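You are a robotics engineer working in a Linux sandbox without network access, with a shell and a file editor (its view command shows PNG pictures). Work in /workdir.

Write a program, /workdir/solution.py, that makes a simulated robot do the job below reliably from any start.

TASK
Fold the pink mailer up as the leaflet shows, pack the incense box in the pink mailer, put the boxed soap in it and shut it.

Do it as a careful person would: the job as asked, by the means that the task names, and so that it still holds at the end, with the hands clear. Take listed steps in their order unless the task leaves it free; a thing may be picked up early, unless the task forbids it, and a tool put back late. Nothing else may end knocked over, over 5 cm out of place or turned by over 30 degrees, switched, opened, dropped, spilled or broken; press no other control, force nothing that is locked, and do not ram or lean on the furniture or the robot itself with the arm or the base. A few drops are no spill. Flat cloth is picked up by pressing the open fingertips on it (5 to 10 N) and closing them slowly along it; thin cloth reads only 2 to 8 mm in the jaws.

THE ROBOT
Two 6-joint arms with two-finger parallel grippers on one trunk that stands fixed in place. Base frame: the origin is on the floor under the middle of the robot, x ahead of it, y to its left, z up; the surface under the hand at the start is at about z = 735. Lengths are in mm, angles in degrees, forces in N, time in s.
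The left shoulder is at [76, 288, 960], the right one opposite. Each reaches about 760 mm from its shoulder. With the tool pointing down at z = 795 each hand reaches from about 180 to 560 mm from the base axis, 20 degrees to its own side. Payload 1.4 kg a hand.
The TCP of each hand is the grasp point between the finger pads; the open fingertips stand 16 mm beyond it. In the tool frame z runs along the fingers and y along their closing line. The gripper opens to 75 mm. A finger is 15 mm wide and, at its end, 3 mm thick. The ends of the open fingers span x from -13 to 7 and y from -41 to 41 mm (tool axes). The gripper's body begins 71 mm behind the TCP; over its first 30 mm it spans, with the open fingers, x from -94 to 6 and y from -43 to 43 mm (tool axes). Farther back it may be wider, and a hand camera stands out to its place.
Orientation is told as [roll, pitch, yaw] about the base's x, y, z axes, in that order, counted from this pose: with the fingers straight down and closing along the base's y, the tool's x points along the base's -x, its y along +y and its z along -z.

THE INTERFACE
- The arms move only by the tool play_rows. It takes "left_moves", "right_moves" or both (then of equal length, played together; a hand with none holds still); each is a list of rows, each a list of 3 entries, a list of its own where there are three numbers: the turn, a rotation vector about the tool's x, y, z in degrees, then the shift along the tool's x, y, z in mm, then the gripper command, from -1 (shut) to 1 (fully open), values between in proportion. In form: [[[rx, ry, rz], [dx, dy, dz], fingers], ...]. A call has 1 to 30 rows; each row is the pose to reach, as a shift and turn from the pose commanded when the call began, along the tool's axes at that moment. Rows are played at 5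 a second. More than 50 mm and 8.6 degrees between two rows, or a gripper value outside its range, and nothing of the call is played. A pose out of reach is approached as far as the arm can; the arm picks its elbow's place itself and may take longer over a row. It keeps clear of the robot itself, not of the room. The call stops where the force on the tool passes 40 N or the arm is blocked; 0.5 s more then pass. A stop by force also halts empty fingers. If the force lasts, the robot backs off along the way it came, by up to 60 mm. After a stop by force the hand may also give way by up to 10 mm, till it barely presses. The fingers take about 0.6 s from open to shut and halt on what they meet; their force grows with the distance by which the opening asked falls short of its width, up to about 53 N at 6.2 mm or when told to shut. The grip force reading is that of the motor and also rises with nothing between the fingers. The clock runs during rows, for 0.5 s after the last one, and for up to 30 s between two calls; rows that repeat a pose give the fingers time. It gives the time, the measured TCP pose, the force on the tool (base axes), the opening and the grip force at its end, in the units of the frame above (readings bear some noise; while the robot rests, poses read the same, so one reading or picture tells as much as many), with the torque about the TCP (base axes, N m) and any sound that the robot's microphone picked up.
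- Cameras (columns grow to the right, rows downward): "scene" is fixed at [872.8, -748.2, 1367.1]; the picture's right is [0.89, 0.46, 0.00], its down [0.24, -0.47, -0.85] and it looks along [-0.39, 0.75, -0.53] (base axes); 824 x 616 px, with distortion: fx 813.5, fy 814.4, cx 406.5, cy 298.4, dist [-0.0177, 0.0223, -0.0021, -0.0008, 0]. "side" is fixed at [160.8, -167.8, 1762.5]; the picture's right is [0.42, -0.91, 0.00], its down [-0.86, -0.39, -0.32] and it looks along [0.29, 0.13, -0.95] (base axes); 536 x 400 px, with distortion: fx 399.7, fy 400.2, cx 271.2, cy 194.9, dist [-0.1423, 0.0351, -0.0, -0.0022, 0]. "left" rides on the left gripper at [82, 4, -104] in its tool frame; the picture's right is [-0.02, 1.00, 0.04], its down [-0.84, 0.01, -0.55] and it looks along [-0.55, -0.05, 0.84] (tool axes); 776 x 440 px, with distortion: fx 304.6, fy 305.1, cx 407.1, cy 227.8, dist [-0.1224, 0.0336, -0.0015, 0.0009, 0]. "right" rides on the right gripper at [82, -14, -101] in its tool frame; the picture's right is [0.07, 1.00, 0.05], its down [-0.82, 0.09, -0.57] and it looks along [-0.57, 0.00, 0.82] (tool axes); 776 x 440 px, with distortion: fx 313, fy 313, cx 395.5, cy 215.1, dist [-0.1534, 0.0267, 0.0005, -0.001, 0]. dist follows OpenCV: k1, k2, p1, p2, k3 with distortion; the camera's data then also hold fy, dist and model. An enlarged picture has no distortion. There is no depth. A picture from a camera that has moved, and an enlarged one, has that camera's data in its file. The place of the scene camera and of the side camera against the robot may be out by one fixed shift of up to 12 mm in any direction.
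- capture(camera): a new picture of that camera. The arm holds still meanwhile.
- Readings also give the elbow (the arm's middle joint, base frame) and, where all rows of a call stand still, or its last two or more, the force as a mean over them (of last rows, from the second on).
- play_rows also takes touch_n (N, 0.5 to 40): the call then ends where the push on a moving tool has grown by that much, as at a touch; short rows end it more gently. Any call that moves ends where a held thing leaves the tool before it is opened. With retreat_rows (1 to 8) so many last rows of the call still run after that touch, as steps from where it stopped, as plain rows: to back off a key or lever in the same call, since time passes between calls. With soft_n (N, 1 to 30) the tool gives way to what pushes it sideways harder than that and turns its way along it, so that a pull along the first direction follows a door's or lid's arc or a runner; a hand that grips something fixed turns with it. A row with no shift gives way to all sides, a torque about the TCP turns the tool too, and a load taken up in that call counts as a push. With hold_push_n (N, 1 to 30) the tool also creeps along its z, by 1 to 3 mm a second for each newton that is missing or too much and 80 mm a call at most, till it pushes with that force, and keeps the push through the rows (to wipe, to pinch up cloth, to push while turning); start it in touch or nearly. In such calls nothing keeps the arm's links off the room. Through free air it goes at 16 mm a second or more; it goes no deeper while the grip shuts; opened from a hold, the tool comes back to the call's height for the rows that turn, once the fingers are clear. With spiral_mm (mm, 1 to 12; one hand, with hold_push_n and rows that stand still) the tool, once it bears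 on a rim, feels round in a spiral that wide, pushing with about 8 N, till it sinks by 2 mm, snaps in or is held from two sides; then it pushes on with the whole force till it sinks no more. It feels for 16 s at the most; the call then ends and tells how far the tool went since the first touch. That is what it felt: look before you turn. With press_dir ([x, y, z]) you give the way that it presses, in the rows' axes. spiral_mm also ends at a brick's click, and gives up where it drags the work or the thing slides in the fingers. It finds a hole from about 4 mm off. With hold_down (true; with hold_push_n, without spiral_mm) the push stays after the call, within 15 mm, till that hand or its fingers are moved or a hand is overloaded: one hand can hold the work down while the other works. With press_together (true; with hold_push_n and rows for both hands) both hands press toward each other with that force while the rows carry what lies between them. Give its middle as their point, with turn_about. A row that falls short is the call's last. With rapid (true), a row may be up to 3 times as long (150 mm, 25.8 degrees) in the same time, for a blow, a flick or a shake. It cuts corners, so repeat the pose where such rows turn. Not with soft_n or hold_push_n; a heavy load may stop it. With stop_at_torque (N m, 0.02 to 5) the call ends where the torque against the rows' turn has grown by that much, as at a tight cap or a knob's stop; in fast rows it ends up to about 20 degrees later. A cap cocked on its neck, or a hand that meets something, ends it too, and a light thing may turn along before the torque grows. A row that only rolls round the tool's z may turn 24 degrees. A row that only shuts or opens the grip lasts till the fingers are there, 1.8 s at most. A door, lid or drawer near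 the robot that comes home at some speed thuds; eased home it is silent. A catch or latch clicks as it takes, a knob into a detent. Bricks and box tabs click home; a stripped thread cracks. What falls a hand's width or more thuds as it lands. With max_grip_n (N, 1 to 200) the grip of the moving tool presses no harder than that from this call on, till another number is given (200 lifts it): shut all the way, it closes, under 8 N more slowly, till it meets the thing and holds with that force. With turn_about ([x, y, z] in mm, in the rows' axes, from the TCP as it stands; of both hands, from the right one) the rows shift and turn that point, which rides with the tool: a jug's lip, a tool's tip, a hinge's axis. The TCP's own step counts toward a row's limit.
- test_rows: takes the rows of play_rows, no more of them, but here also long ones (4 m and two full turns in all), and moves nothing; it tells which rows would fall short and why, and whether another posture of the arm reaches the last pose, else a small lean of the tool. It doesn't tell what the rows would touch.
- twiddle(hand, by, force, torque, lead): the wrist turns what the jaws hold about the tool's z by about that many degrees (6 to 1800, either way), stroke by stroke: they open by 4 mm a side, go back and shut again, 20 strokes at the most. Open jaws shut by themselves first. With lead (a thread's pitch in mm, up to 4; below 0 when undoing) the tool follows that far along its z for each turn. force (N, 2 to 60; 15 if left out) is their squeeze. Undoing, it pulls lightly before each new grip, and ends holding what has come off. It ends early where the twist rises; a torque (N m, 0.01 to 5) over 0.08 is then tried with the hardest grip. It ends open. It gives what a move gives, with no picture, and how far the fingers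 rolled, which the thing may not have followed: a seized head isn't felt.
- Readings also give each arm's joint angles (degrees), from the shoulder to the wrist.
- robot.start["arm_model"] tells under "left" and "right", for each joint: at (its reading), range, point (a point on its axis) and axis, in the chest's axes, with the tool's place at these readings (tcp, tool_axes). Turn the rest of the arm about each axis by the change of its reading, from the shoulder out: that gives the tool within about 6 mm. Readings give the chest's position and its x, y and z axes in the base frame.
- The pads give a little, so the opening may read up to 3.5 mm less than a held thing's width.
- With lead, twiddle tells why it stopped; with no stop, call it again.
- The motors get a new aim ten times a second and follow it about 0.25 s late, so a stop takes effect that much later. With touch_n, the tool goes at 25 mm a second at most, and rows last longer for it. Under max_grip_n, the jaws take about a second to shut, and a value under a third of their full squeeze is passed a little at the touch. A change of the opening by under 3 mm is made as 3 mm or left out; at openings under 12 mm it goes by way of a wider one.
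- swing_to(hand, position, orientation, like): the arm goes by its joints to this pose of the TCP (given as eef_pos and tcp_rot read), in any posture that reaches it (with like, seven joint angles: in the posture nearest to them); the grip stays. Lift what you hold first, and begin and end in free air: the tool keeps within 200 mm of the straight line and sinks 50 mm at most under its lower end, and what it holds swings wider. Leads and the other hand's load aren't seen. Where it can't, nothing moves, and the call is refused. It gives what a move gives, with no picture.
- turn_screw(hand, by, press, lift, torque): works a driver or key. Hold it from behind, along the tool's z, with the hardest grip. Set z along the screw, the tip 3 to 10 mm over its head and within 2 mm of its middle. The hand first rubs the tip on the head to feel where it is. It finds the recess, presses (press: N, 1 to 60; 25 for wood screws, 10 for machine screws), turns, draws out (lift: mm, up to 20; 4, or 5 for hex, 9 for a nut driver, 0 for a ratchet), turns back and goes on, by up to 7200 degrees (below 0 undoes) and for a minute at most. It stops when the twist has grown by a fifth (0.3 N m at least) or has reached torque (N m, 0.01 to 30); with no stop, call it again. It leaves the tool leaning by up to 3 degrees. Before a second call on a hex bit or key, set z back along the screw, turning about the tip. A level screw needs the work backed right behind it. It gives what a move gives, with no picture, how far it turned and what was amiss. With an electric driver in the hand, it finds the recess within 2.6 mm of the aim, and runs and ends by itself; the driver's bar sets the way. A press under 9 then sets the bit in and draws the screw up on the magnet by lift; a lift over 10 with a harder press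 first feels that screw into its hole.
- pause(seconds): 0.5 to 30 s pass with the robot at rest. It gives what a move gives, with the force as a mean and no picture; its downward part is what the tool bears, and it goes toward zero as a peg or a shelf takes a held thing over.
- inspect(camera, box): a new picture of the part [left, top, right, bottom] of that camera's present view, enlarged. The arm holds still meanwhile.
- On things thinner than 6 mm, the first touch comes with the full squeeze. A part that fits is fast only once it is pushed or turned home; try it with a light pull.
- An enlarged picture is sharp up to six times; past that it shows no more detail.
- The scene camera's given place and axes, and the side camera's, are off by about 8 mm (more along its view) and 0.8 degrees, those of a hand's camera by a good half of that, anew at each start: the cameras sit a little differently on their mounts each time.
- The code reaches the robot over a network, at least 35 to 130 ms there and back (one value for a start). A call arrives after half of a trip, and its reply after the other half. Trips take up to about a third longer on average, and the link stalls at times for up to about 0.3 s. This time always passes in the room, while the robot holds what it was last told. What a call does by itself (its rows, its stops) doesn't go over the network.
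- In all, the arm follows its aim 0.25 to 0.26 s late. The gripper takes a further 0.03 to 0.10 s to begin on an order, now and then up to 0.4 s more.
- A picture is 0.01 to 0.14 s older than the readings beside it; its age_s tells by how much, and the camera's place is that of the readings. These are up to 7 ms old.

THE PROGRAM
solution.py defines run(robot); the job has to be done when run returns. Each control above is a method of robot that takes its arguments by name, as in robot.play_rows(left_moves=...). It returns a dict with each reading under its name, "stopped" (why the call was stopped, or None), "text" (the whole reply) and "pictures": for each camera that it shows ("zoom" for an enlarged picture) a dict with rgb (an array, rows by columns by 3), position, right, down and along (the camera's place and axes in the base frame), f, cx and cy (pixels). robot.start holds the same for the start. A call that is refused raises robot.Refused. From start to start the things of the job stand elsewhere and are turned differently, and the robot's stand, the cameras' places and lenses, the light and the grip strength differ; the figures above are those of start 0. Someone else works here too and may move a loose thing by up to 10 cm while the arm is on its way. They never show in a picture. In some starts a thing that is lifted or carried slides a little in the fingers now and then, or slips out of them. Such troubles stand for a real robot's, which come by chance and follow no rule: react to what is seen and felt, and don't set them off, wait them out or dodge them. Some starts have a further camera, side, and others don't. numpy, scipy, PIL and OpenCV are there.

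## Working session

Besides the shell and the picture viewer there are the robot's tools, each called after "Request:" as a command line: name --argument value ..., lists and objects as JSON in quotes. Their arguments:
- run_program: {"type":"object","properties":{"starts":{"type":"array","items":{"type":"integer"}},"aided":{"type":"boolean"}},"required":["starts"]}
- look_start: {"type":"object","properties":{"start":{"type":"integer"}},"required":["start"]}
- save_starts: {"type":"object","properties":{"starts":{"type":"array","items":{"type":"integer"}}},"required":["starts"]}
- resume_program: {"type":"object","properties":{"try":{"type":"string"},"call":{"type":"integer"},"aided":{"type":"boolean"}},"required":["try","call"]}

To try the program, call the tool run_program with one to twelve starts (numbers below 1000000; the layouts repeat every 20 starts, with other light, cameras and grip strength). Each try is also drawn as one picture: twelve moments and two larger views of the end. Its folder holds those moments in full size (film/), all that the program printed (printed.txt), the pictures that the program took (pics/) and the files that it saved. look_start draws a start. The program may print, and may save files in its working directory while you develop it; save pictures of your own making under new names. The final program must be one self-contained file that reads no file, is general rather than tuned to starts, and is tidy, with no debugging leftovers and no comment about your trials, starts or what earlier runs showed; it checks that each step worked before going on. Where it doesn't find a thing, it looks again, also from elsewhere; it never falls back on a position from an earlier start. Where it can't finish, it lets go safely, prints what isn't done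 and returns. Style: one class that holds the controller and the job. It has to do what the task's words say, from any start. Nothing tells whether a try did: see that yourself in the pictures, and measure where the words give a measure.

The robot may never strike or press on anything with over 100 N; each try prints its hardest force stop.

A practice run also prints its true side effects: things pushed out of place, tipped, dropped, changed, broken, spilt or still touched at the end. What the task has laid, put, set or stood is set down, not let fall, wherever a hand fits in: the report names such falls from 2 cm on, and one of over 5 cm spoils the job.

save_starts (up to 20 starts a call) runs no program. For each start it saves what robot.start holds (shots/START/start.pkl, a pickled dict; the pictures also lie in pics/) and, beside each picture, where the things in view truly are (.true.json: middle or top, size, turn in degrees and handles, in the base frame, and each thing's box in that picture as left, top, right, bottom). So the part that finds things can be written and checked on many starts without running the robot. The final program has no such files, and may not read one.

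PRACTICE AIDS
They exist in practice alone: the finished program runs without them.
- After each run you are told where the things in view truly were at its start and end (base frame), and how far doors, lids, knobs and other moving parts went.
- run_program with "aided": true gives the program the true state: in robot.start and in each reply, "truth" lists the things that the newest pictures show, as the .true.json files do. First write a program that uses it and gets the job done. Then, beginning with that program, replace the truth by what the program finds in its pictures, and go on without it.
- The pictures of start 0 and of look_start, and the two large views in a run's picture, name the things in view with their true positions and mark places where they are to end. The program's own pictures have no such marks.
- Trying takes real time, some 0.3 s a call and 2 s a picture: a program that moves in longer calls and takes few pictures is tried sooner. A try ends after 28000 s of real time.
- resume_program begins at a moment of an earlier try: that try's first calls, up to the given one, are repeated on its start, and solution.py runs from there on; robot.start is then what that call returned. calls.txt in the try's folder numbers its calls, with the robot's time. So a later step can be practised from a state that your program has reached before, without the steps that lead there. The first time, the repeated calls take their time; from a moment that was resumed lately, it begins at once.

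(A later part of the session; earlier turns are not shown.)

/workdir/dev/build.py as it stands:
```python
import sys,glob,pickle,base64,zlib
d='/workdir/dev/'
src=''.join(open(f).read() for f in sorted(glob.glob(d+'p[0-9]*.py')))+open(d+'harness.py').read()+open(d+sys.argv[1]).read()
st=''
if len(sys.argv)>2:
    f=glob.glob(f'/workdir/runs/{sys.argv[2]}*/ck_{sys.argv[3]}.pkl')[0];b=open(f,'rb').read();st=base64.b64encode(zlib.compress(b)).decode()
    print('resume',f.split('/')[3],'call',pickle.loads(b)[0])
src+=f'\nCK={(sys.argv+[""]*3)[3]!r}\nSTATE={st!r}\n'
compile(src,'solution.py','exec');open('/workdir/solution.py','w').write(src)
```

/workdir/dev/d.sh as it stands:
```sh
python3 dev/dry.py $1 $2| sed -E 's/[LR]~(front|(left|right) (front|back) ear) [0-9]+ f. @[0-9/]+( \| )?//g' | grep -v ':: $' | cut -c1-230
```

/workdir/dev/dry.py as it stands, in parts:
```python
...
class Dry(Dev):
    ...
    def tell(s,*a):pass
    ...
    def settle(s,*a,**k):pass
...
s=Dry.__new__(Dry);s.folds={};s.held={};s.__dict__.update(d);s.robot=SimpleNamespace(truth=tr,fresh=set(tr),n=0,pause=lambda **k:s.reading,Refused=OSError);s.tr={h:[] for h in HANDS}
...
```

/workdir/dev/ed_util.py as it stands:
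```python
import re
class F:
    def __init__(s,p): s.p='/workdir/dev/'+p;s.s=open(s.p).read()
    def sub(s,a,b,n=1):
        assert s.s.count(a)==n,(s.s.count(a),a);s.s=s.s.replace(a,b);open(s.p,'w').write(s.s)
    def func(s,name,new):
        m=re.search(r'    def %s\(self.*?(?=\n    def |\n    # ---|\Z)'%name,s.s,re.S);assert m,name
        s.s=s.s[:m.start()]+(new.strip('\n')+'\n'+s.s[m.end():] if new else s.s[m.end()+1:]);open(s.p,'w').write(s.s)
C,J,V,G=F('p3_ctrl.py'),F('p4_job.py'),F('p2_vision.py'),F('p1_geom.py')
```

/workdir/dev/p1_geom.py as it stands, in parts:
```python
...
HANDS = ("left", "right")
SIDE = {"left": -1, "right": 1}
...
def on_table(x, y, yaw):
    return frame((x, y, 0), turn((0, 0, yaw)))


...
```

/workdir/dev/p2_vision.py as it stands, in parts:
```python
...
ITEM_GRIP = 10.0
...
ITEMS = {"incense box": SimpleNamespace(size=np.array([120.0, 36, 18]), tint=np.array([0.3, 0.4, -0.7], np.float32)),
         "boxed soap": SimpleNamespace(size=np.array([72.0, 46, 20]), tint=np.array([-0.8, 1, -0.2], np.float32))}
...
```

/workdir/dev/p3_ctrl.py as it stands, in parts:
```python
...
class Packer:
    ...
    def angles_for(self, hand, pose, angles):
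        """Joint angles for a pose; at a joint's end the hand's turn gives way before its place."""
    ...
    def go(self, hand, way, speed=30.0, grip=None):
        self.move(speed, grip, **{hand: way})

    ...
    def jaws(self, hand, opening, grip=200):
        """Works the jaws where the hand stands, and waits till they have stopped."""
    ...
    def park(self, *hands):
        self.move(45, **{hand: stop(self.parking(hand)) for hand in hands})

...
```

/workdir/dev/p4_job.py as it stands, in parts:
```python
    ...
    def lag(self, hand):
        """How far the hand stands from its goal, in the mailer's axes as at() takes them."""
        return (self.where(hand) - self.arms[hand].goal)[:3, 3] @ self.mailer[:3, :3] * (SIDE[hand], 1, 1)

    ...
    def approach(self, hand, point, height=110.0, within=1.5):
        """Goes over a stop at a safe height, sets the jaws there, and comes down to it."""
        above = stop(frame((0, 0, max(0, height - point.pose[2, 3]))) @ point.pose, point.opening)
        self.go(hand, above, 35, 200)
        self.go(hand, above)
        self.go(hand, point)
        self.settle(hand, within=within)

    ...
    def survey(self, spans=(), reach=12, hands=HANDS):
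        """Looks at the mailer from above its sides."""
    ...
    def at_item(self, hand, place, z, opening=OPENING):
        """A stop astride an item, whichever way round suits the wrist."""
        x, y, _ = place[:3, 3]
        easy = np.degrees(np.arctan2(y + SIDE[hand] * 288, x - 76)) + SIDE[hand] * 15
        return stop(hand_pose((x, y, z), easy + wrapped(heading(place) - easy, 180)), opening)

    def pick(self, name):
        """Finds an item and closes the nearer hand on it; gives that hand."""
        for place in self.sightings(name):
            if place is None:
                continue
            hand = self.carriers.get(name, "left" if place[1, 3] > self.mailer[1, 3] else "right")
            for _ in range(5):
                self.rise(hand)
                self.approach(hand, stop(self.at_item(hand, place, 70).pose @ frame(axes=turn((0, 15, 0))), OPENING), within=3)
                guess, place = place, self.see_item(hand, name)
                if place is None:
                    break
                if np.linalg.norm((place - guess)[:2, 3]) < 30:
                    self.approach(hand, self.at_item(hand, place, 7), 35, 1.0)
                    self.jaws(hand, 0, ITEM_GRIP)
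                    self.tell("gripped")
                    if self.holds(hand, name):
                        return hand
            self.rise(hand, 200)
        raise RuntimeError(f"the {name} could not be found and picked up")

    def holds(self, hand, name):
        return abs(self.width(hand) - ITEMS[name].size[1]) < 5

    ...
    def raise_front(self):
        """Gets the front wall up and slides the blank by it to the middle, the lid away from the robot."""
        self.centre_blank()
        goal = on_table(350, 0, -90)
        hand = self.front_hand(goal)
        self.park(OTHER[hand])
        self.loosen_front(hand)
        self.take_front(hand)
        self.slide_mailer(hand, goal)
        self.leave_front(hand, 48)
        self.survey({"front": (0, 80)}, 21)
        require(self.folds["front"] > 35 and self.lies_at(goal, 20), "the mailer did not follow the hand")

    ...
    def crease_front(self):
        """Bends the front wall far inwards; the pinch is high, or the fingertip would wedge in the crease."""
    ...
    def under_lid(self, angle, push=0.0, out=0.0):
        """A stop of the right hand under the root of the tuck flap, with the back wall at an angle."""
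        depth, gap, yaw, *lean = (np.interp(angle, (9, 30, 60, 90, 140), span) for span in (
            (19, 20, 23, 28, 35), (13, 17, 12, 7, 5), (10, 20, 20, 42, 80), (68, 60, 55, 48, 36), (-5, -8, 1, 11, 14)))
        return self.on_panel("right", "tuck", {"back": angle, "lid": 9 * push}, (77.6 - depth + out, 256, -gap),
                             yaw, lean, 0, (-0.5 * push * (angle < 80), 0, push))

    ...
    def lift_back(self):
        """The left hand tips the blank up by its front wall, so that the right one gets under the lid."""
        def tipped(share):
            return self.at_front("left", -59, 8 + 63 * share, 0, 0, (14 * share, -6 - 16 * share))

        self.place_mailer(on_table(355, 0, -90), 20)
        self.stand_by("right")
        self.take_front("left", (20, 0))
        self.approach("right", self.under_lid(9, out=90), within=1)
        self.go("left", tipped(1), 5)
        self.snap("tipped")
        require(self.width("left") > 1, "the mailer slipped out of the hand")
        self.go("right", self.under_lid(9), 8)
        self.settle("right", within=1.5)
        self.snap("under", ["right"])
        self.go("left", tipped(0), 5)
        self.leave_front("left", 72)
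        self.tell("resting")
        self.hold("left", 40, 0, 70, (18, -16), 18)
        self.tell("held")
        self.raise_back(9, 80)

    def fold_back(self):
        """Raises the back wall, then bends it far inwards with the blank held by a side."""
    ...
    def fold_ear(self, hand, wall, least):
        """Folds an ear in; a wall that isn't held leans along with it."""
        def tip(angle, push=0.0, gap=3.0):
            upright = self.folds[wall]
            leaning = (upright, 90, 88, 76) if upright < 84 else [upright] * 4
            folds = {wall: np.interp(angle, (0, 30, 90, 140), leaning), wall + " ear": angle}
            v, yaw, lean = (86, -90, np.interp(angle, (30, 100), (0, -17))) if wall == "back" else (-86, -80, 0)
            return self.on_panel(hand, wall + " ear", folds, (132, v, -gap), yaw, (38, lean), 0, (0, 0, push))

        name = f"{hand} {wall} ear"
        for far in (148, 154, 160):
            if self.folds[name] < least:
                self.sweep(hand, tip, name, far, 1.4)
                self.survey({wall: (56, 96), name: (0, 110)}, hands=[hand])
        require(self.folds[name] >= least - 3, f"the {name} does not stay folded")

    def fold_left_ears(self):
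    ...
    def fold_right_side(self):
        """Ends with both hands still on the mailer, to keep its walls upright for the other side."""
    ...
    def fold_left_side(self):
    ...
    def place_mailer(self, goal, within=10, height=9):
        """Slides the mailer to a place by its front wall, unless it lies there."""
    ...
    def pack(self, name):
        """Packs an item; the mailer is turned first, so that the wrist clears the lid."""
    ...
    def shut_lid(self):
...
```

```bash
cd /workdir; cat dev/p1_geom.py; cat dev/p2_vision.py
```

```text
"""Folds the pink mailer, packs the incense box and the soap, and shuts the lid.

Lengths are in mm, angles in degrees. The table frame is the base frame, levelled, with z = 0
on the table top. The mailer's frame has its origin under the middle of its floor, u to its
right and v towards the lid. A hand's pose is a 4 x 4 matrix at the ends of its fingers.
"""
import re
from contextlib import suppress
from functools import partial
from types import SimpleNamespace

import cv2
import numpy as np
from scipy.ndimage import gaussian_filter1d
from scipy.spatial.transform import Rotation

HANDS = ("left", "right")
SIDE = {"left": -1, "right": 1}
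OTHER = {"left": "right", "right": "left"}


# ---------------------------------------------------------------- rigid motions

def turn(vector):
    """The rotation matrix of a rotation vector."""
    return cv2.Rodrigues(np.radians(np.asarray(vector, float)))[0]


def turn_vector(matrix):
    return Rotation.from_matrix(matrix[:3, :3]).as_rotvec(degrees=True)


def frame(position=(0, 0, 0), axes=np.eye(3)):
    pose = np.eye(4)
    pose[:3, :3], pose[:3, 3] = axes, position
    return pose


def about(point, vector):
    """The motion that turns by a rotation vector about a point."""
    axes = turn(vector)
    return frame(point - axes @ point, axes)


def on_table(x, y, yaw):
    return frame((x, y, 0), turn((0, 0, yaw)))


def heading(pose):
    return np.degrees(np.arctan2(pose[1, 0], pose[0, 0]))


def inverse(pose):
    return frame(-pose[:3, 3] @ pose[:3, :3], pose[:3, :3].T)


def carry(pose, points):
    return np.asarray(points, float) @ pose[:3, :3].T + pose[:3, 3]


def difference(goal, pose):
    """The shift and the turn that lead from pose to goal."""
    return np.r_[goal[:3, 3] - pose[:3, 3], turn_vector(goal[:3, :3] @ pose[:3, :3].T)]


def nudged(pose, step):
    return frame(pose[:3, 3] + step[:3], turn(step[3:]) @ pose[:3, :3])


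def sin(angle):
    return np.sin(np.radians(angle))


def cos(angle):
    return np.cos(np.radians(angle))


def wrapped(angle, period=360):
    return (angle + period / 2) % period - period / 2


def solve(residuals, start, spread, scale, rounds=3, centre=None):
    """Robust Gauss-Newton fit, with a prior of the given spread round centre."""
    x = np.array(start, float)
    centre = x.copy() if centre is None else centre
    prior = np.asarray(spread, float) ** -2.0
    for _ in range(rounds):
        r = residuals(x)
        slope = np.array([(residuals(x + 0.01 * e) - r) / 0.01 for e in np.eye(len(x))]).T
        step = np.zeros(len(x))
        for width in (4, 2, 1, 1):
            weighted = slope.T / (1 + ((r + slope @ step) / (scale * width)) ** 2)
            step = -np.linalg.solve(weighted @ slope + np.diag(prior),
                                    weighted @ r + prior * (x - centre))
        x += step
    return x


# ---------------------------------------------------------------- the arms

JOINTS = [0, 1, 3, 4, 5, 6]
DOWN = np.diag([-1.0, 1.0, -1.0])
FINGER_END = frame((0, 0, 14.5))
OPENING = 75.0
FRICTION_LAG = np.array([0.19, 0.35, 0.25, 0.25, 0.25, 0.23])
STIFFNESS = np.radians([80.0, 80.0, 80.0, 10.0, 10.0, 10.0])
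MOST_TRIM = np.array([0.5, 0.7, 0.8, 1.2, 1.0, 0.8])
MOST_EFFORT = np.array([1.5, 2.0, 2.0, 5.0, 5.0, 2.0])
LEVELLING = np.array([0.0, -0.75, 0.0])
GIVE = np.array([0.1, 0.08, 0.05, 0.3, 0.3, 0.3])


def chain(model, angles):
    """The TCP's pose in the chest's frame, with each joint's axis and a point on it."""
    axes, shift = np.eye(3), np.zeros(3)
    directions, points = np.empty((6, 3)), np.empty((6, 3))
    for j in range(6):
        directions[j], points[j] = axes @ model.axis[j], axes @ model.point[j] + shift
        axes = axes @ turn(model.axis[j] * (angles[j] - model.at[j]))
        shift = points[j] - axes @ model.point[j]
    return frame(shift, axes) @ model.tool, directions, points


def jacobian(point, directions, points):
    """Shift of a point and turn of the tool for each degree of each joint."""
    return np.r_[np.radians(np.cross(directions, point - points)).T, directions.T]


def weight_torques(tool, directions, points):
    """A rough figure of the torque (N m) that the arm's own weight puts on each joint."""
    centres = np.array([points[0], (points[1] + points[2]) / 2, (points[2] + points[3]) / 2,
                        points[4], points[5], carry(tool, (-44, 0, -90))])
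    weights = 9.81e-3 * np.array([0, 1.3, 1.0, 0.45, 0.35, 0.7])[:, None]
    moment = (np.cumsum((weights * centres)[::-1], 0) - np.cumsum(weights[::-1], 0) * points[::-1])[::-1]
    return directions[:, 1] * moment[:, 0] - directions[:, 0] * moment[:, 1]


# ---------------------------------------------------------------- the mailer

CARD = 3.0
SET = 0.56
BLANK_EDGES = [
    [(12, -121.7), (90, -121.7)],
    [(92, -120), (120, -118), (145.3, -104.3), (145.3, -66)],
    [(147, -60.7), (156, -60.7)],
    [(158, -56.8), (224.5, -53.5), (224.5, -43)],
    [(224.5, -19), (224.5, 19)],
    [(224.5, 43), (224.5, 53.5), (158, 56.8)],
    [(156, 60.7), (147, 60.7)],
    [(145.3, 66), (145.3, 104.3), (120, 118), (92, 120)],
    [(90, 125.6), (100, 130), (113, 140.7), (126, 156), (136.1, 173), (136.1, 211), (83, 229.8)],
    [(77.6, 238), (77.6, 271), (75, 281), (67, 290), (56, 292.7), (0, 292.7)],
]
SLOT_EDGES = [[(84.9, v), (84.9, v + 24.5), (89.3, v + 24.5), (89.3, v), (84.9, v)] for v in (-43.5, 19)]


def along(lines, gap):
    """Points along lines that run anticlockwise round the card, with outward normals."""
    points, normals = [], []
    for line in lines:
        for a, b in zip(np.array(line[:-1], float), np.array(line[1:], float)):
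            length = np.linalg.norm(b - a)
            count = max(1, int(length / gap))
            for t in (np.arange(count) + 0.5) / count:
                points.append([*(a + t * (b - a)), CARD])
                normals.append([(b[1] - a[1]) / length, (a[0] - b[0]) / length, 0])
    return np.array(points), np.array(normals)


def edge_points(lines, gap=3.0):
    """Like along(), for the right half's edges and their mirror images."""
    return [np.r_[half, half * (-1, 1, 1)] for half in along(lines, gap)]


def panel_table():
    """For each panel: its parent, a point and the axis of its crease, and its outline when flat."""
    def both(half):
        return half + [(-u, v) for u, v in half[::-1]]

    panels = {"floor": (None, (0, 59), (-1, 0), both([(93.3, -59), (93.3, 59)])),
              "front": ("floor", (0, -59), (-1, 0), both([(90, -121.7), (90, -59)])),
              "back": ("floor", (0, 59), (1, 0), both([(90, 59), (90, 122)])),
              "lid": ("back", (0, 122), (1, 0), both([(82.3, 122), (82.3, 236.8)])),
              "tuck": ("lid", (0, 236.8), (1, 0), both([(77.6, 236.8), (77.6, 271), (75, 281), (67, 290), (56, 292.7)]))}
    ear = [(90, 61.5), (145.3, 61.5), (145.3, 104.3), (120, 118), (90, 120)]
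    wing = [(82.3, 124), (90, 125.6), (100, 130), (113, 140.7), (126, 156), (136.1, 173), (136.1, 211), (82.3, 230)]
    for hand, s in SIDE.items():
        for name, parent, outline in [
                ("front ear", "front", [(u, -v) for u, v in ear[::-1]]), ("back ear", "back", ear), ("wing", "lid", wing),
                ("outer", "floor", [(93.3, -60.7), (156.2, -60.7), (156.2, 60.7), (93.3, 60.7)]),
                ("top", hand + " outer", [(156.2, -57), (163, -57), (163, 57), (156.2, 57)]),
                ("inner", hand + " top", [(163, -56.6), (224.5, -53.5), (224.5, 53.5), (163, 56.6)])]:
            panels[f"{hand} {name}"] = (parent, (s * outline[0][0], 0), (0, -s), [(s * u, v) for u, v in outline[::s]])
    return {name: SimpleNamespace(parent=parent, point=np.array([*point, CARD / 2]), axis=np.array([*axis, 0.0]),
                                  outline=np.c_[outline, np.full(len(outline), CARD / 2)],
                                  rim=along([outline + outline[:1]], 5.0), sides=along([outline + outline[:1]], np.inf))
            for name, (parent, point, axis, outline) in panels.items()}


PANELS = panel_table()


def sided(hand, name):
    return name if name in PANELS else f"{hand} {name}"


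def panel_pose(name, folds):
    """The motion that takes a panel from the flat blank to its place at these fold angles."""
    panel = PANELS[name]
    own = about(panel.point, panel.axis * folds.get(name, 0))
    return own if panel.parent is None else panel_pose(panel.parent, folds) @ own


# ---------------------------------------------------------------- pictures

def told_pose(picture):
    """The camera's pose in the base frame, as the picture tells it."""
    u, _, v = np.linalg.svd(np.array([picture["right"], picture["down"], picture["along"]]).T)
    return frame(picture["position"], u @ v)


def project(picture, camera, points):
    """Pixels of points; what is behind or far beside the camera lands outside the picture."""
    local = (np.asarray(points, float) - camera[:3, 3]) @ camera[:3, :3]
    depth = np.maximum(local[..., 2], 1e-3)
    x, y = local[..., 0] / depth, local[..., 1] / depth
    k1, k2, p1, p2, k3 = picture.get("dist", np.zeros(5))
    r = np.minimum(x * x + y * y, 4.0)
    x, y = np.clip(x, -9, 9), np.clip(y, -9, 9)
    x, y = x * k + 2 * p1 * x * y + p2 * (r + 2 * x * x), y * k + p1 * (r + 2 * y * y) + 2 * p2 * x * y
    return np.stack([picture["f"] * x + picture["cx"], picture.get("fy", picture["f"]) * y + picture["cy"]], -1)


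def in_view(picture, pixels, margin=3):
    height, width = picture["rgb"].shape[:2]
    return np.all((pixels > margin) & (pixels < [width - 1 - margin, height - 1 - margin]), -1)


def sample(image, pixels):
    """Image values on a two-dimensional array of pixels."""
    return cv2.remap(image, pixels.astype(np.float32), None, cv2.INTER_LINEAR, borderMode=cv2.BORDER_REPLICATE)


def smoothed(picture, blur=0.6):
    return cv2.GaussianBlur(picture["rgb"].astype(np.float32), (0, 0), blur)


PINK = np.array([0.35, -1.0, 0.65], np.float32)


def plan_view(picture, camera, height, cell):
    """The picture laid on a level plane: its colours, where it is seen, and the plane's points."""
    x, y = np.meshgrid(np.arange(80, 860, cell), np.arange(-620, 620, cell), indexing="ij")
    points = np.stack([x, y, np.full(x.shape, height)], -1)
    pixels = project(picture, camera, points)
    return sample(smoothed(picture, 0.8), pixels), in_view(picture, pixels), points


def search_blank(picture, camera, cell=4.0):
    """The best place of the flat blank's outline in a picture: a score and a pose."""
    colours, seen, points = plan_view(picture, camera, CARD, cell)
    pink = cv2.GaussianBlur(np.log(colours + 12) @ PINK, (0, 0), 1.0)
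    slope = np.stack(np.gradient(pink), -1)
    slope *= seen[..., None] / (np.linalg.norm(slope, axis=-1, keepdims=True) + 0.012)
    spectrum = np.fft.rfft2(cv2.GaussianBlur(slope, (0, 0), 1.0), axes=(0, 1))
    outline, normals = edge_points(BLANK_EDGES)
    best = (-1.0, None)
    for yaw in range(-180, 180, 3):
        axes = turn((0, 0, yaw))
        cells = np.round(outline @ axes.T / cell).astype(int)
        stencil = np.zeros_like(slope)
        np.add.at(stencil, (cells[:, 0], cells[:, 1]), -(normals @ axes.T)[:, :2] / len(outline))
        match = np.fft.irfft2((spectrum * np.fft.rfft2(stencil, axes=(0, 1)).conj()).sum(-1), pink.shape)
        if match.max() > best[0]:
            x, y, _ = points.reshape(-1, 3)[match.argmax()]
            best = (match.max(), on_table(x, y, yaw))
    return best


def across_edges(picture, camera, points, normals, tangents):
    """Pixels of edge points and the outward direction across each edge in the picture."""
    pixels = project(picture, camera, points)
    across = (project(picture, camera, points + tangents) - pixels)[:, ::-1] * [1, -1]
    across /= np.linalg.norm(across, axis=1, keepdims=True) + 1e-9
    outward = np.sum(across * (project(picture, camera, points + normals) - pixels), 1)
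    return pixels, across * np.sign(outward)[:, None]


def peaks(strength, steps):
    """For each row, the place and height of its highest inner peak (height 0 if it has none)."""
    k = np.argmax(strength[:, 4:-4], 1) + 4
    before, top, after = (strength[np.arange(len(k)), k + d] for d in (-1, 0, 1))
    place = steps[k] + 0.5 * np.clip(0.5 * (before - after) / (before - 2 * top + after - 1e-9), -1, 1)
    return place, top * ((top >= before) & (top >= after))


def fit_flat_blank(picture, camera, reaches=(40, 40, 25, 15, 8, 5, 3, 3)):
    """Refines a camera's pose in the flat blank's frame; also counts the edge points that agree."""
    colours = smoothed(picture)
    pink, light = colours @ PINK, colours.sum(2)
    for reach in reaches:
        points, normals = edge_points(BLANK_EDGES + (SLOT_EDGES if reach < 5 else []))
        pixels, across = across_edges(picture, camera, points, normals, np.cross((0, 0, 1), normals))
        steps = np.arange(-reach - 2, reach + 2.1, 0.5)
        profile = sample(pink, pixels[:, None] + across[:, None] * steps[:, None])
        place, height = peaks(-2 * gaussian_filter1d(profile, 1.5, axis=1, order=1), steps)
        found = pixels + across * place[:, None]
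        inside, outside = sample(light, np.array([found - 2 * across, found + 6 * across]))
        good = in_view(picture, pixels) & (height > 0.007 * inside) & (outside > 0.65 * inside)
        if good.sum() < 40:
            return camera, 0

        def misses(step):
            return np.sum((project(picture, nudged(camera, step), points[good]) - found[good]) * across[good], 1)

        step = solve(misses, np.zeros(6), [20, 20, 20, 5, 5, 5], reach / 6, rounds=2)
        agreeing = int(np.sum(np.abs(misses(step)) < 0.7))
        camera = nudged(camera, step)
    return camera, agreeing


def panel_poses(state):
    """Every panel's pose in the table frame; the state holds x, y, yaw and the folds."""
    poses = {None: on_table(state["x"], state["y"], state["yaw"])}
    for name, panel in PANELS.items():
        poses[name] = poses[panel.parent] @ about(panel.point, panel.axis * state.get(name, 0))
    return poses


def new_view(picture, camera):
    """A picture with the slopes of its brightness and pinkness, and with its edges' doubled directions."""
    logs = np.log(smoothed(picture, 1.0) + 30)
    down, right = np.gradient(np.dstack([logs.mean(2), 2 * logs @ PINK]), axis=(0, 1))
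    tensor = np.dstack([(right ** 2 - down ** 2).sum(2), 2 * (right * down).sum(2), (right ** 2 + down ** 2).sum(2)])
    tensor = cv2.GaussianBlur(tensor, (0, 0), 0.7)
    edges = tensor[..., :2] / (cv2.dilate(tensor[..., 2], np.ones((3, 3))) + 0.015 ** 2)[..., None]
    return SimpleNamespace(picture=picture, camera=camera, slopes=np.dstack([right, down]),
                           edges=cv2.GaussianBlur(edges, (0, 0), 1.5))


def visible_edges(view, poses):
    """The panels' rim points that no other panel hides, and the rims' directions there."""
    eye, points, tangents = view.camera[:3, 3], [], []
    for name, panel in PANELS.items():
        rim, normals = panel.rim
        points.append(carry(poses[name], rim * (1, 1, carry(inverse(poses[name]), eye)[2] > 0)))
        tangents.append(np.cross((0, 0, 1), normals) @ poses[name][:3, :3].T)
    points, tangents = np.concatenate(points), np.concatenate(tangents)
    seen = np.ones(len(points), bool)
    for name, panel in PANELS.items():
        local, source = (carry(inverse(poses[name]), p) - (0, 0, CARD / 2) for p in (points, eye))
        beyond = np.flatnonzero(seen & (local[:, 2] * np.sign(source[2]) < -1))
        local = local[beyond]
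        hits = local + (source - local) * (local[:, 2] / (local[:, 2] - source[2]))[:, None]
        places, normals = panel.sides
        seen[beyond] = np.any(hits @ normals.T > np.sum(places * normals, 1), 1)
    return points[seen], tangents[seen]


def rough_scores(view, points, tangents):
    """For each row of points, how well the picture's edges follow their tangents."""
    pixels = project(view.picture, view.camera, points)
    x, y = np.moveaxis(project(view.picture, view.camera, points + tangents) - pixels, -1, 0)
    found = sample(view.edges, pixels)
    scores = ((y * y - x * x) * found[..., 0] - 2 * x * y * found[..., 1]) / (x * x + y * y + 0.05)
    return np.sum(scores * in_view(view.picture, pixels), 1)


def best_place(views, state, reach, step):
    """The state at the best of a grid of places within reach of its own."""
    offsets = np.arange(-reach, reach + step / 2, step)
    shifts = np.array([(x, y, 0) for x in offsets for y in offsets])
    seen = [[part[::1 + int(reach / 25)] for part in visible_edges(view, panel_poses(state))] for view in views]
    best = (-np.inf, state)
    for yaw in offsets[np.abs(offsets) <= 60] / 2:
        motion = about(np.array([state["x"], state["y"], 0]), (0, 0, yaw))
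        scores = sum(rough_scores(view, carry(motion, points) + shifts[:, None], tangents @ motion[:3, :3].T)
                     for view, (points, tangents) in zip(views, seen))
        if scores.max() > best[0]:
            x, y, _ = shifts[scores.argmax()]
            best = (scores.max(), dict(state, x=state["x"] + x, y=state["y"] + y, yaw=state["yaw"] + yaw))
    return best[1]


def edge_evidence(view, points, tangents):
    """How clearly the picture shows an edge at each point (0 to 1), and the length in pixels that the point stands for.

    Points that fall on the same line in the picture share its length.
    """
    pixels = project(view.picture, view.camera, points)
    run = project(view.picture, view.camera, points + 5 * tangents) - pixels
    length = np.linalg.norm(run, axis=1) + 1e-3
    ahead = run / length[:, None]
    across = ahead[:, ::-1] * (1, -1)
    length *= in_view(view.picture, pixels, 7)
    stroke = pixels + np.arange(-6, 7, 2)[:, None, None] * ahead
    clarity = 0
    for offset in (-1.5, 0, 1.5):
        slope = sample(view.slopes, stroke + offset * across).mean(0).reshape(-1, 2, 2)
        sheer, slanting = (np.sum(np.sum(slope * way[..., None], 1) ** 2, 1) for way in (across, ahead))
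        clarity = clarity + sheer / (sheer + 25 * slanting + 0.01 ** 2) / 3
    ink = np.zeros(np.array(view.slopes.shape[:2]) // 3 + 2, np.float32)
    columns, rows = np.clip(np.round(stroke / 3), 0, np.array(ink.shape[::-1]) - 1).astype(int).T
    np.add.at(ink, (rows, columns), np.float32(length[:, None] / 7))
    crowding = sample(cv2.GaussianBlur(ink, (3, 3), 0), stroke / 3).mean(0) / 1.2
    return clarity, np.minimum(length, 7) / np.maximum(1, crowding)


def agreement(views, state):
    """The length in pixels of the mailer's edges that the views confirm, and of all that they should show."""
    poses = panel_poses(state)
    clarity, length = np.concatenate([edge_evidence(view, *visible_edges(view, poses)) for view in views], 1)
    return clarity @ length, length.sum()


def merit(views, state):
    confirmed, expected = agreement(views, state)
    return confirmed - 0.27 * expected


def fits(views, state):
    confirmed, expected = agreement(views, state)
    return confirmed > 0.27 * expected


def fit_mailer(views, guess, spans, reach):
    """The state that agrees best with the views: its place within reach, each named fold within its span."""
    def best(name, values):
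        return max(({**state, name: value} for value in values),
                   key=lambda trial: merit(views, trial) - min(25, abs(trial[name] - guess[name])))

    place = {key: guess[key] for key in ("x", "y", "yaw")}
    state = guess
    for _ in range(3):
        before = state = best_place(views, {**state, **place}, reach, 3 if reach < 50 else 5)
        for name, (low, high) in spans.items():
            state = best(name, np.arange(low, high + 1, 2.0))
        if all(abs(state[name] - before[name]) < 15 for name in spans):
            break
    for step in (1.0, 0.4):
        state = best_place(views, state, 3 * step, step)
        for name in spans:
            state = best(name, state[name] + step * np.arange(-3, 4))
    return state


ITEM_GRIP = 10.0
PACKED_PINCH = 24.0
ITEMS = {"incense box": SimpleNamespace(size=np.array([120.0, 36, 18]), tint=np.array([0.3, 0.4, -0.7], np.float32)),
         "boxed soap": SimpleNamespace(size=np.array([72.0, 46, 20]), tint=np.array([-0.8, 1, -0.2], np.float32))}


def find_item(picture, camera, item, cell=2.0):
    """An item's pose on the table, from the most tinted patch that has its size; None if there is none."""
    def filtered(image, operation, width):
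        return cv2.morphologyEx(image, operation, cv2.getStructuringElement(cv2.MORPH_ELLIPSE, (int(width / cell) | 1,) * 2))

    colours, seen, points = plan_view(picture, camera, item.size[2] / 2, cell)
    tint = np.log(colours + 10) @ item.tint
    tint = filtered(np.where(seen, tint, tint.min()), cv2.MORPH_CLOSE, 8)
    ground = filtered(tint, cv2.MORPH_OPEN, 90)
    contrast = filtered(tint, cv2.MORPH_OPEN, 22) - ground
    for _ in range(4):
        peak = np.unravel_index(cv2.GaussianBlur(contrast, (0, 0), 2).argmax(), contrast.shape)
        if contrast[peak] < 0.08:
            break
        labels = cv2.connectedComponents(filtered(np.uint8(tint > ground[peak] + contrast[peak] / 2), cv2.MORPH_OPEN, 10))[1]
        patch = labels == labels[peak]
        (x, y), sides, yaw = cv2.minAreaRect(points[patch][:, :2].astype(np.float32))
        excess = np.sort(sides)[::-1] - item.size[:2]
        if np.all((excess > -9) & (excess < 20)) and seen[cv2.dilate(np.uint8(patch), np.ones((5, 5))) > 0].all():
            return on_table(x, y, yaw + 90 * (sides[1] > sides[0]))
        contrast[patch] = 0
    return None


APEXES = np.array([[6.2, -38.8, 13.9], [6.2, 38.8, 13.9]])


def find_apex(light, guess):
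    """The pixel of a dark fingertip's end near a guess, or None."""
    zoom, half = 4, 32
    patch = cv2.resize(cv2.getRectSubPix(light, (2 * half, 2 * half), tuple(map(float, guess))),
                       None, fx=zoom, fy=zoom, interpolation=cv2.INTER_CUBIC)
    dark, level = np.percentile(patch[-8 * zoom:], 6), np.percentile(patch, 60)
    for _ in range(2):
        _, labels = cv2.connectedComponents((patch < (dark + level) / 2).astype(np.uint8))
        foot = labels[-1][labels[-1] > 0]
        if not len(foot):
            return None
        rows, columns = np.nonzero(labels == np.bincount(foot).argmax())
        top, middle = rows.min(), columns[rows < rows.min() + 3 * zoom].mean()
        if top < 4 * zoom:
            return None
        level = patch[top - 3 * zoom, int(middle)]
    return guess + np.array([middle + 0.5, top]) / zoom - half
```

```bash
cd /workdir; cat > dev/ed.py <<'E'
def experiment(s):
    a=s.arms['right']
    for x in (330,340,350,360,370):
        o=[]
        for yaw in (-85,-90,-95,-100,-105):
            s.mailer=on_table(x,0,yaw);q=a.angles
            for p in (s.under_lid(9,out=90),s.under_lid(9)):
                q=s.angles_for('right',p.pose,q)[0]
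            m=q[2]
            for k in (15,23,37):
                q=s.angles_for('right',s.under_lid(k,.7).pose,q)[0];m=min(m,q[2])
            o.append(round(m))
        print(x,o)
E
python3 dev/build.py ed.py 066_start32 crease; sh dev/d.sh 22 4; for r in runs/06[56]*; do grep -B3 "mark crease" $r/log.txt | grep look; done
```

```text
resume 066_start32 call 238
330 [18, 40, 59, 73, 84]
340 [18, 27, 53, 68, 80]
350 [18, 18, 46, 63, 76]
360 [18, 18, 37, 58, 72]
370 [18, 18, 20, 51, 67]
dry: rows 0 calls 0
look22 x 360(+1) y -6(-3) yaw -90(+0) front 80(+1)
look15 x 364(-0) y -7(-0) yaw -91(+1) front 80(+1)
look17 x 357(+1) y -5(-1) yaw -90(-0) front 81(+1)
look25 x 359(-0) y -8(-1) yaw -90(+0) front 71(-8)
look17 x 358(-1) y -3(-1) yaw -90(+1) front 81(+2)
look17 x 359(+1) y -7(+0) yaw -91(+0) front 76(-4)
look24 x 355(-0) y -5(-1) yaw -90(-0) front 82(+1)
look17 x 360(-1) y -1(-1) yaw -89(-0) front 84(+4)
look17 x 361(+0) y -3(-1) yaw -90(+0) front 82(+1)
look17 x 362(+0) y -2(-2) yaw -90(+0) front 79(-1)
```

```bash
cd /workdir; cat > /tmp/p.py <<'E'
exec(open('dev/ed_util.py').read())
J.sub("goal = on_table(350, 0, -90)","goal = on_table(350, 0, -100)")
J.sub("self.place_mailer(on_table(355, 0, -90), 20)","self.place_mailer(on_table(357, 0, -101), 13)")
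J.sub("self.survey({wall: (56, 96), name: (0, 110)}, hands=[hand])","self.survey({name: (0, 110), **({wall: (56, 96)} if self.folds[wall] != 90 else {})}, hands=[hand])")
J.sub("""                    self.approach(hand, self.at_item(hand, place, 7), 35, 1.0)
                    self.jaws(hand, 0, ITEM_GRIP)
                    self.tell("gripped")
                    if self.holds(hand, name):
                        return hand
""","""                    self.approach(hand, self.at_item(hand, place, 30), 30, 1.0)
                    self.go(hand, self.at_item(hand, place, 7), 8)
                    if self.lag(hand)[2] < 6:
                        self.settle(hand, within=1.0)
                        self.jaws(hand, 0, ITEM_GRIP)
                        self.tell("gripped")
                        if self.holds(hand, name):
                            return hand
""")
E
python3 /tmp/p.py; cat > dev/ed.py <<'E'
def experiment(s):
    s.carriers={n:'left' if p[1,3]>0 else 'right' for n,p in s.places.items()}
    s.see_item=lambda h,n:on_table(390,-SIDE[h]*425,0)
    s.holds=lambda *a:True
    s.true_items=lambda:0
    s.mailer=on_table(350,0,-100)
    s.crease_front();s.mailer=on_table(360,-5,-100);s.fold_back();s.fold_left_ears();s.fold_right_side();s.fold_left_side()
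    for n in ITEMS:s.pack(n)
    s.shut_lid();s.park(*HANDS)
E
python3 dev/build.py ed.py 065_start22 front; sh dev/d.sh 22 4
```

```text
resume 065_start22 call 181
crease_front:1113<experiment:1682 :: ik left -5 [ 30.  74.  56.  85.  42. -65.] @3/4
raise_back:1130<lift_back:1156 :: R~tuck 3 f+ @0/1
raise_back:1130<lift_back:1156 :: R~tuck 1 f+ @0/1
raise_back:1133<lift_back:1156 :: R~tuck 1 f+ @0/5
raise_back:1130<fold_back:1166 :: R~tuck 1 f+ @0/1
raise_back:1130<fold_back:1166 :: R~tuck 1 f+ @0/1
raise_back:1130<fold_back:1166 :: R~tuck 2 f+ @0/1
raise_back:1133<fold_back:1166 :: R~tuck 1 f+ @3/5
approach:855<take_front:1028<fold_left_ears:1204<experiment:1682 :: shelf 40 row 3 of 10 [ 360.   -5. -100.] @0/1
square_walls:1228<fold_right_side:1317 :: R~right wing 2 f+ @1/2
square_walls:1229<fold_right_side:1317 :: R~right wing 1 f+ @0/2
square_walls:1235<fold_right_side:1317 :: R~right wing 2 f+ @0/2
sweep:1179<fold_ear:1198 :: R~right wing 1 body @6/7
straighten_lid:1250<fold_right_side:1320 :: L~tuck 0 wrist @0/2 | L~lid 0 body @0/2 | R~right wing 2 f- @1/2
straighten_lid:1254<fold_right_side:1320 :: L~tuck 0 wrist @1/2 | R~right wing 2 f- @1/2 | L~left wing 0 f+ @1/2 | L~lid 0 body @1/2
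lock_side:1292<fold_right_side:1323 :: R~right inner 1 f- @0/1 | R~right top 1 f- @0/1
fold_left_side:1328<experiment:1682 :: R~right outer 0 f- @4/5 | 
leave_side:1312<fold_left_side:1330 :: R~right outer 0 f- @0/4 | 
rise:850<stand_by:861 :: R~right outer 0 f- @0/2 | 
stand_by:862<leave_side:1313 :: R~right outer 0 f- @0/1 | 
rise:850<survey:898 :: R~right outer 0 f- @0/2 | 
survey:900<fold_left_side:1331 :: R~right outer 0 f- @0/2 | 
rise:850<stand_by:861 :: R~right outer 0 f- @0/2 | 
stand_by:862<fold_left_side:1332 :: R~right outer 0 f- @0/1 | 
approach:855<lift_side:1272 :: R~right outer 0 f- @0/1 | 
approach:856<lift_side:1272 :: R~right outer 0 f- @0/1 | 
approach:857<lift_side:1272 :: R~right outer 0 f- @0/1 | 
lift_side:1273<fold_left_side:1333 :: R~right outer 0 f+ @0/1
lift_side:1275<fold_left_side:1333 :: R~right outer 0 f+ @0/1
lift_side:1276<fold_left_side:1333 :: R~right outer 1 f- @0/1 | R~right inner 1 f+ @0/1 | 
lift_side:1279<fold_left_side:1333 :: R~right outer 1 f- @0/1 | 
lift_side:1279<fold_left_side:1333 :: R~right outer 1 f- @0/1 | 
lift_side:1279<fold_left_side:1333 :: R~right outer 1 f- @0/1 | 
lift_side:1279<fold_left_side:1333 :: R~right outer 1 f- @0/1 | 
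lock_side:1288<fold_left_side:1334 :: R~right outer 1 f- @0/1 | 
lock_side:1288<fold_left_side:1334 :: R~right outer 1 f- @0/1 | 
lock_side:1292<fold_left_side:1334 :: L~left inner 1 f+ @0/1 | L~left top 1 f+ @0/1 | R~right outer 1 f- @0/1 | 
lock_side:1292<fold_left_side:1334 :: R~right outer 1 f- @0/1 | 
lock_side:1292<fold_left_side:1334 :: R~right outer 1 f- @0/1 | 
lock_side:1292<fold_left_side:1334 :: R~right outer 1 f- @0/1 | 
lock_side:1296<fold_left_side:1334 :: R~right outer 1 f- @0/1 | 
lock_side:1299<fold_left_side:1334 :: R~right outer 1 f- @0/12 | 
lock_side:1302<fold_left_side:1334 :: R~right outer 1 f- @0/6 | 
lock_side:1306<fold_left_side:1334 :: R~right outer 1 f- @0/2 | 
leave_side:1312<fold_left_side:1336 :: R~right outer 1 f- @0/4 | 
rise:850<stand_by:861 :: R~right outer 1 f- @0/2 | 
stand_by:862<leave_side:1313 :: R~right outer 1 f- @0/1 | 
slide_mailer:1062<place_mailer:1349 :: L~left inner 1 f- @0/8 | L~left top 2 f- @2/8 | 
slide_mailer:1062<place_mailer:1349 :: R~tuck 0 wrist @0/8 | R~lid 0 wrist @1/8 | R~right wing 0 cam @2/8 | 
fold_tuck:1447<shut_lid:1507 :: ik right -14 [  9.  46.  39.  85.  38. -93.] @0/4
fold_tuck:1449<shut_lid:1507 :: ik right -6 [ 15.  52.  38.  85.  39. -92.] @0/6 | L~back 2 f- @0/6 | R~tuck 1 f- @5/6
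fold_tuck:1451<shut_lid:1507 :: L~back 2 f- @0/3 | R~tuck 1 f- @0/3
fold_tuck:1454<shut_lid:1507 :: L~back 2 f- @3/4
tuck_in:1486<shut_lid:1509 :: R~tuck 2 f+ @1/3 | L~lid 2 f- @2/3
tuck_in:1488<shut_lid:1509 :: L~lid 1 f- @0/3 | R~tuck 2 f+ @0/3
tuck_in:1491<shut_lid:1509 :: L~lid 1 f- @0/1 | L~back 2 f+ @0/1
tuck_in:1491<shut_lid:1509 :: L~lid 1 f- @0/1
tuck_in:1495<shut_lid:1509 :: L~lid 1 f- @0/1
tuck_in:1495<shut_lid:1509 :: L~lid 1 f- @0/1
tuck_in:1495<shut_lid:1509 :: L~lid 1 f- @0/1
tuck_in:1498<shut_lid:1509 :: L~lid 1 f- @0/1 | L~back 1 f+ @0/1
tuck_in:1499<shut_lid:1509 :: L~lid 1 f- @0/2 | L~back 1 f+ @1/2
shut_lid:1510<experiment:1684 :: L~lid 1 f- @1/3 | L~back 1 f+ @0/3
rise:850<shut_lid:1513 :: L~lid 1 f- @0/2 | L~back 1 f+ @0/2
dry: rows 2439 calls 396
```

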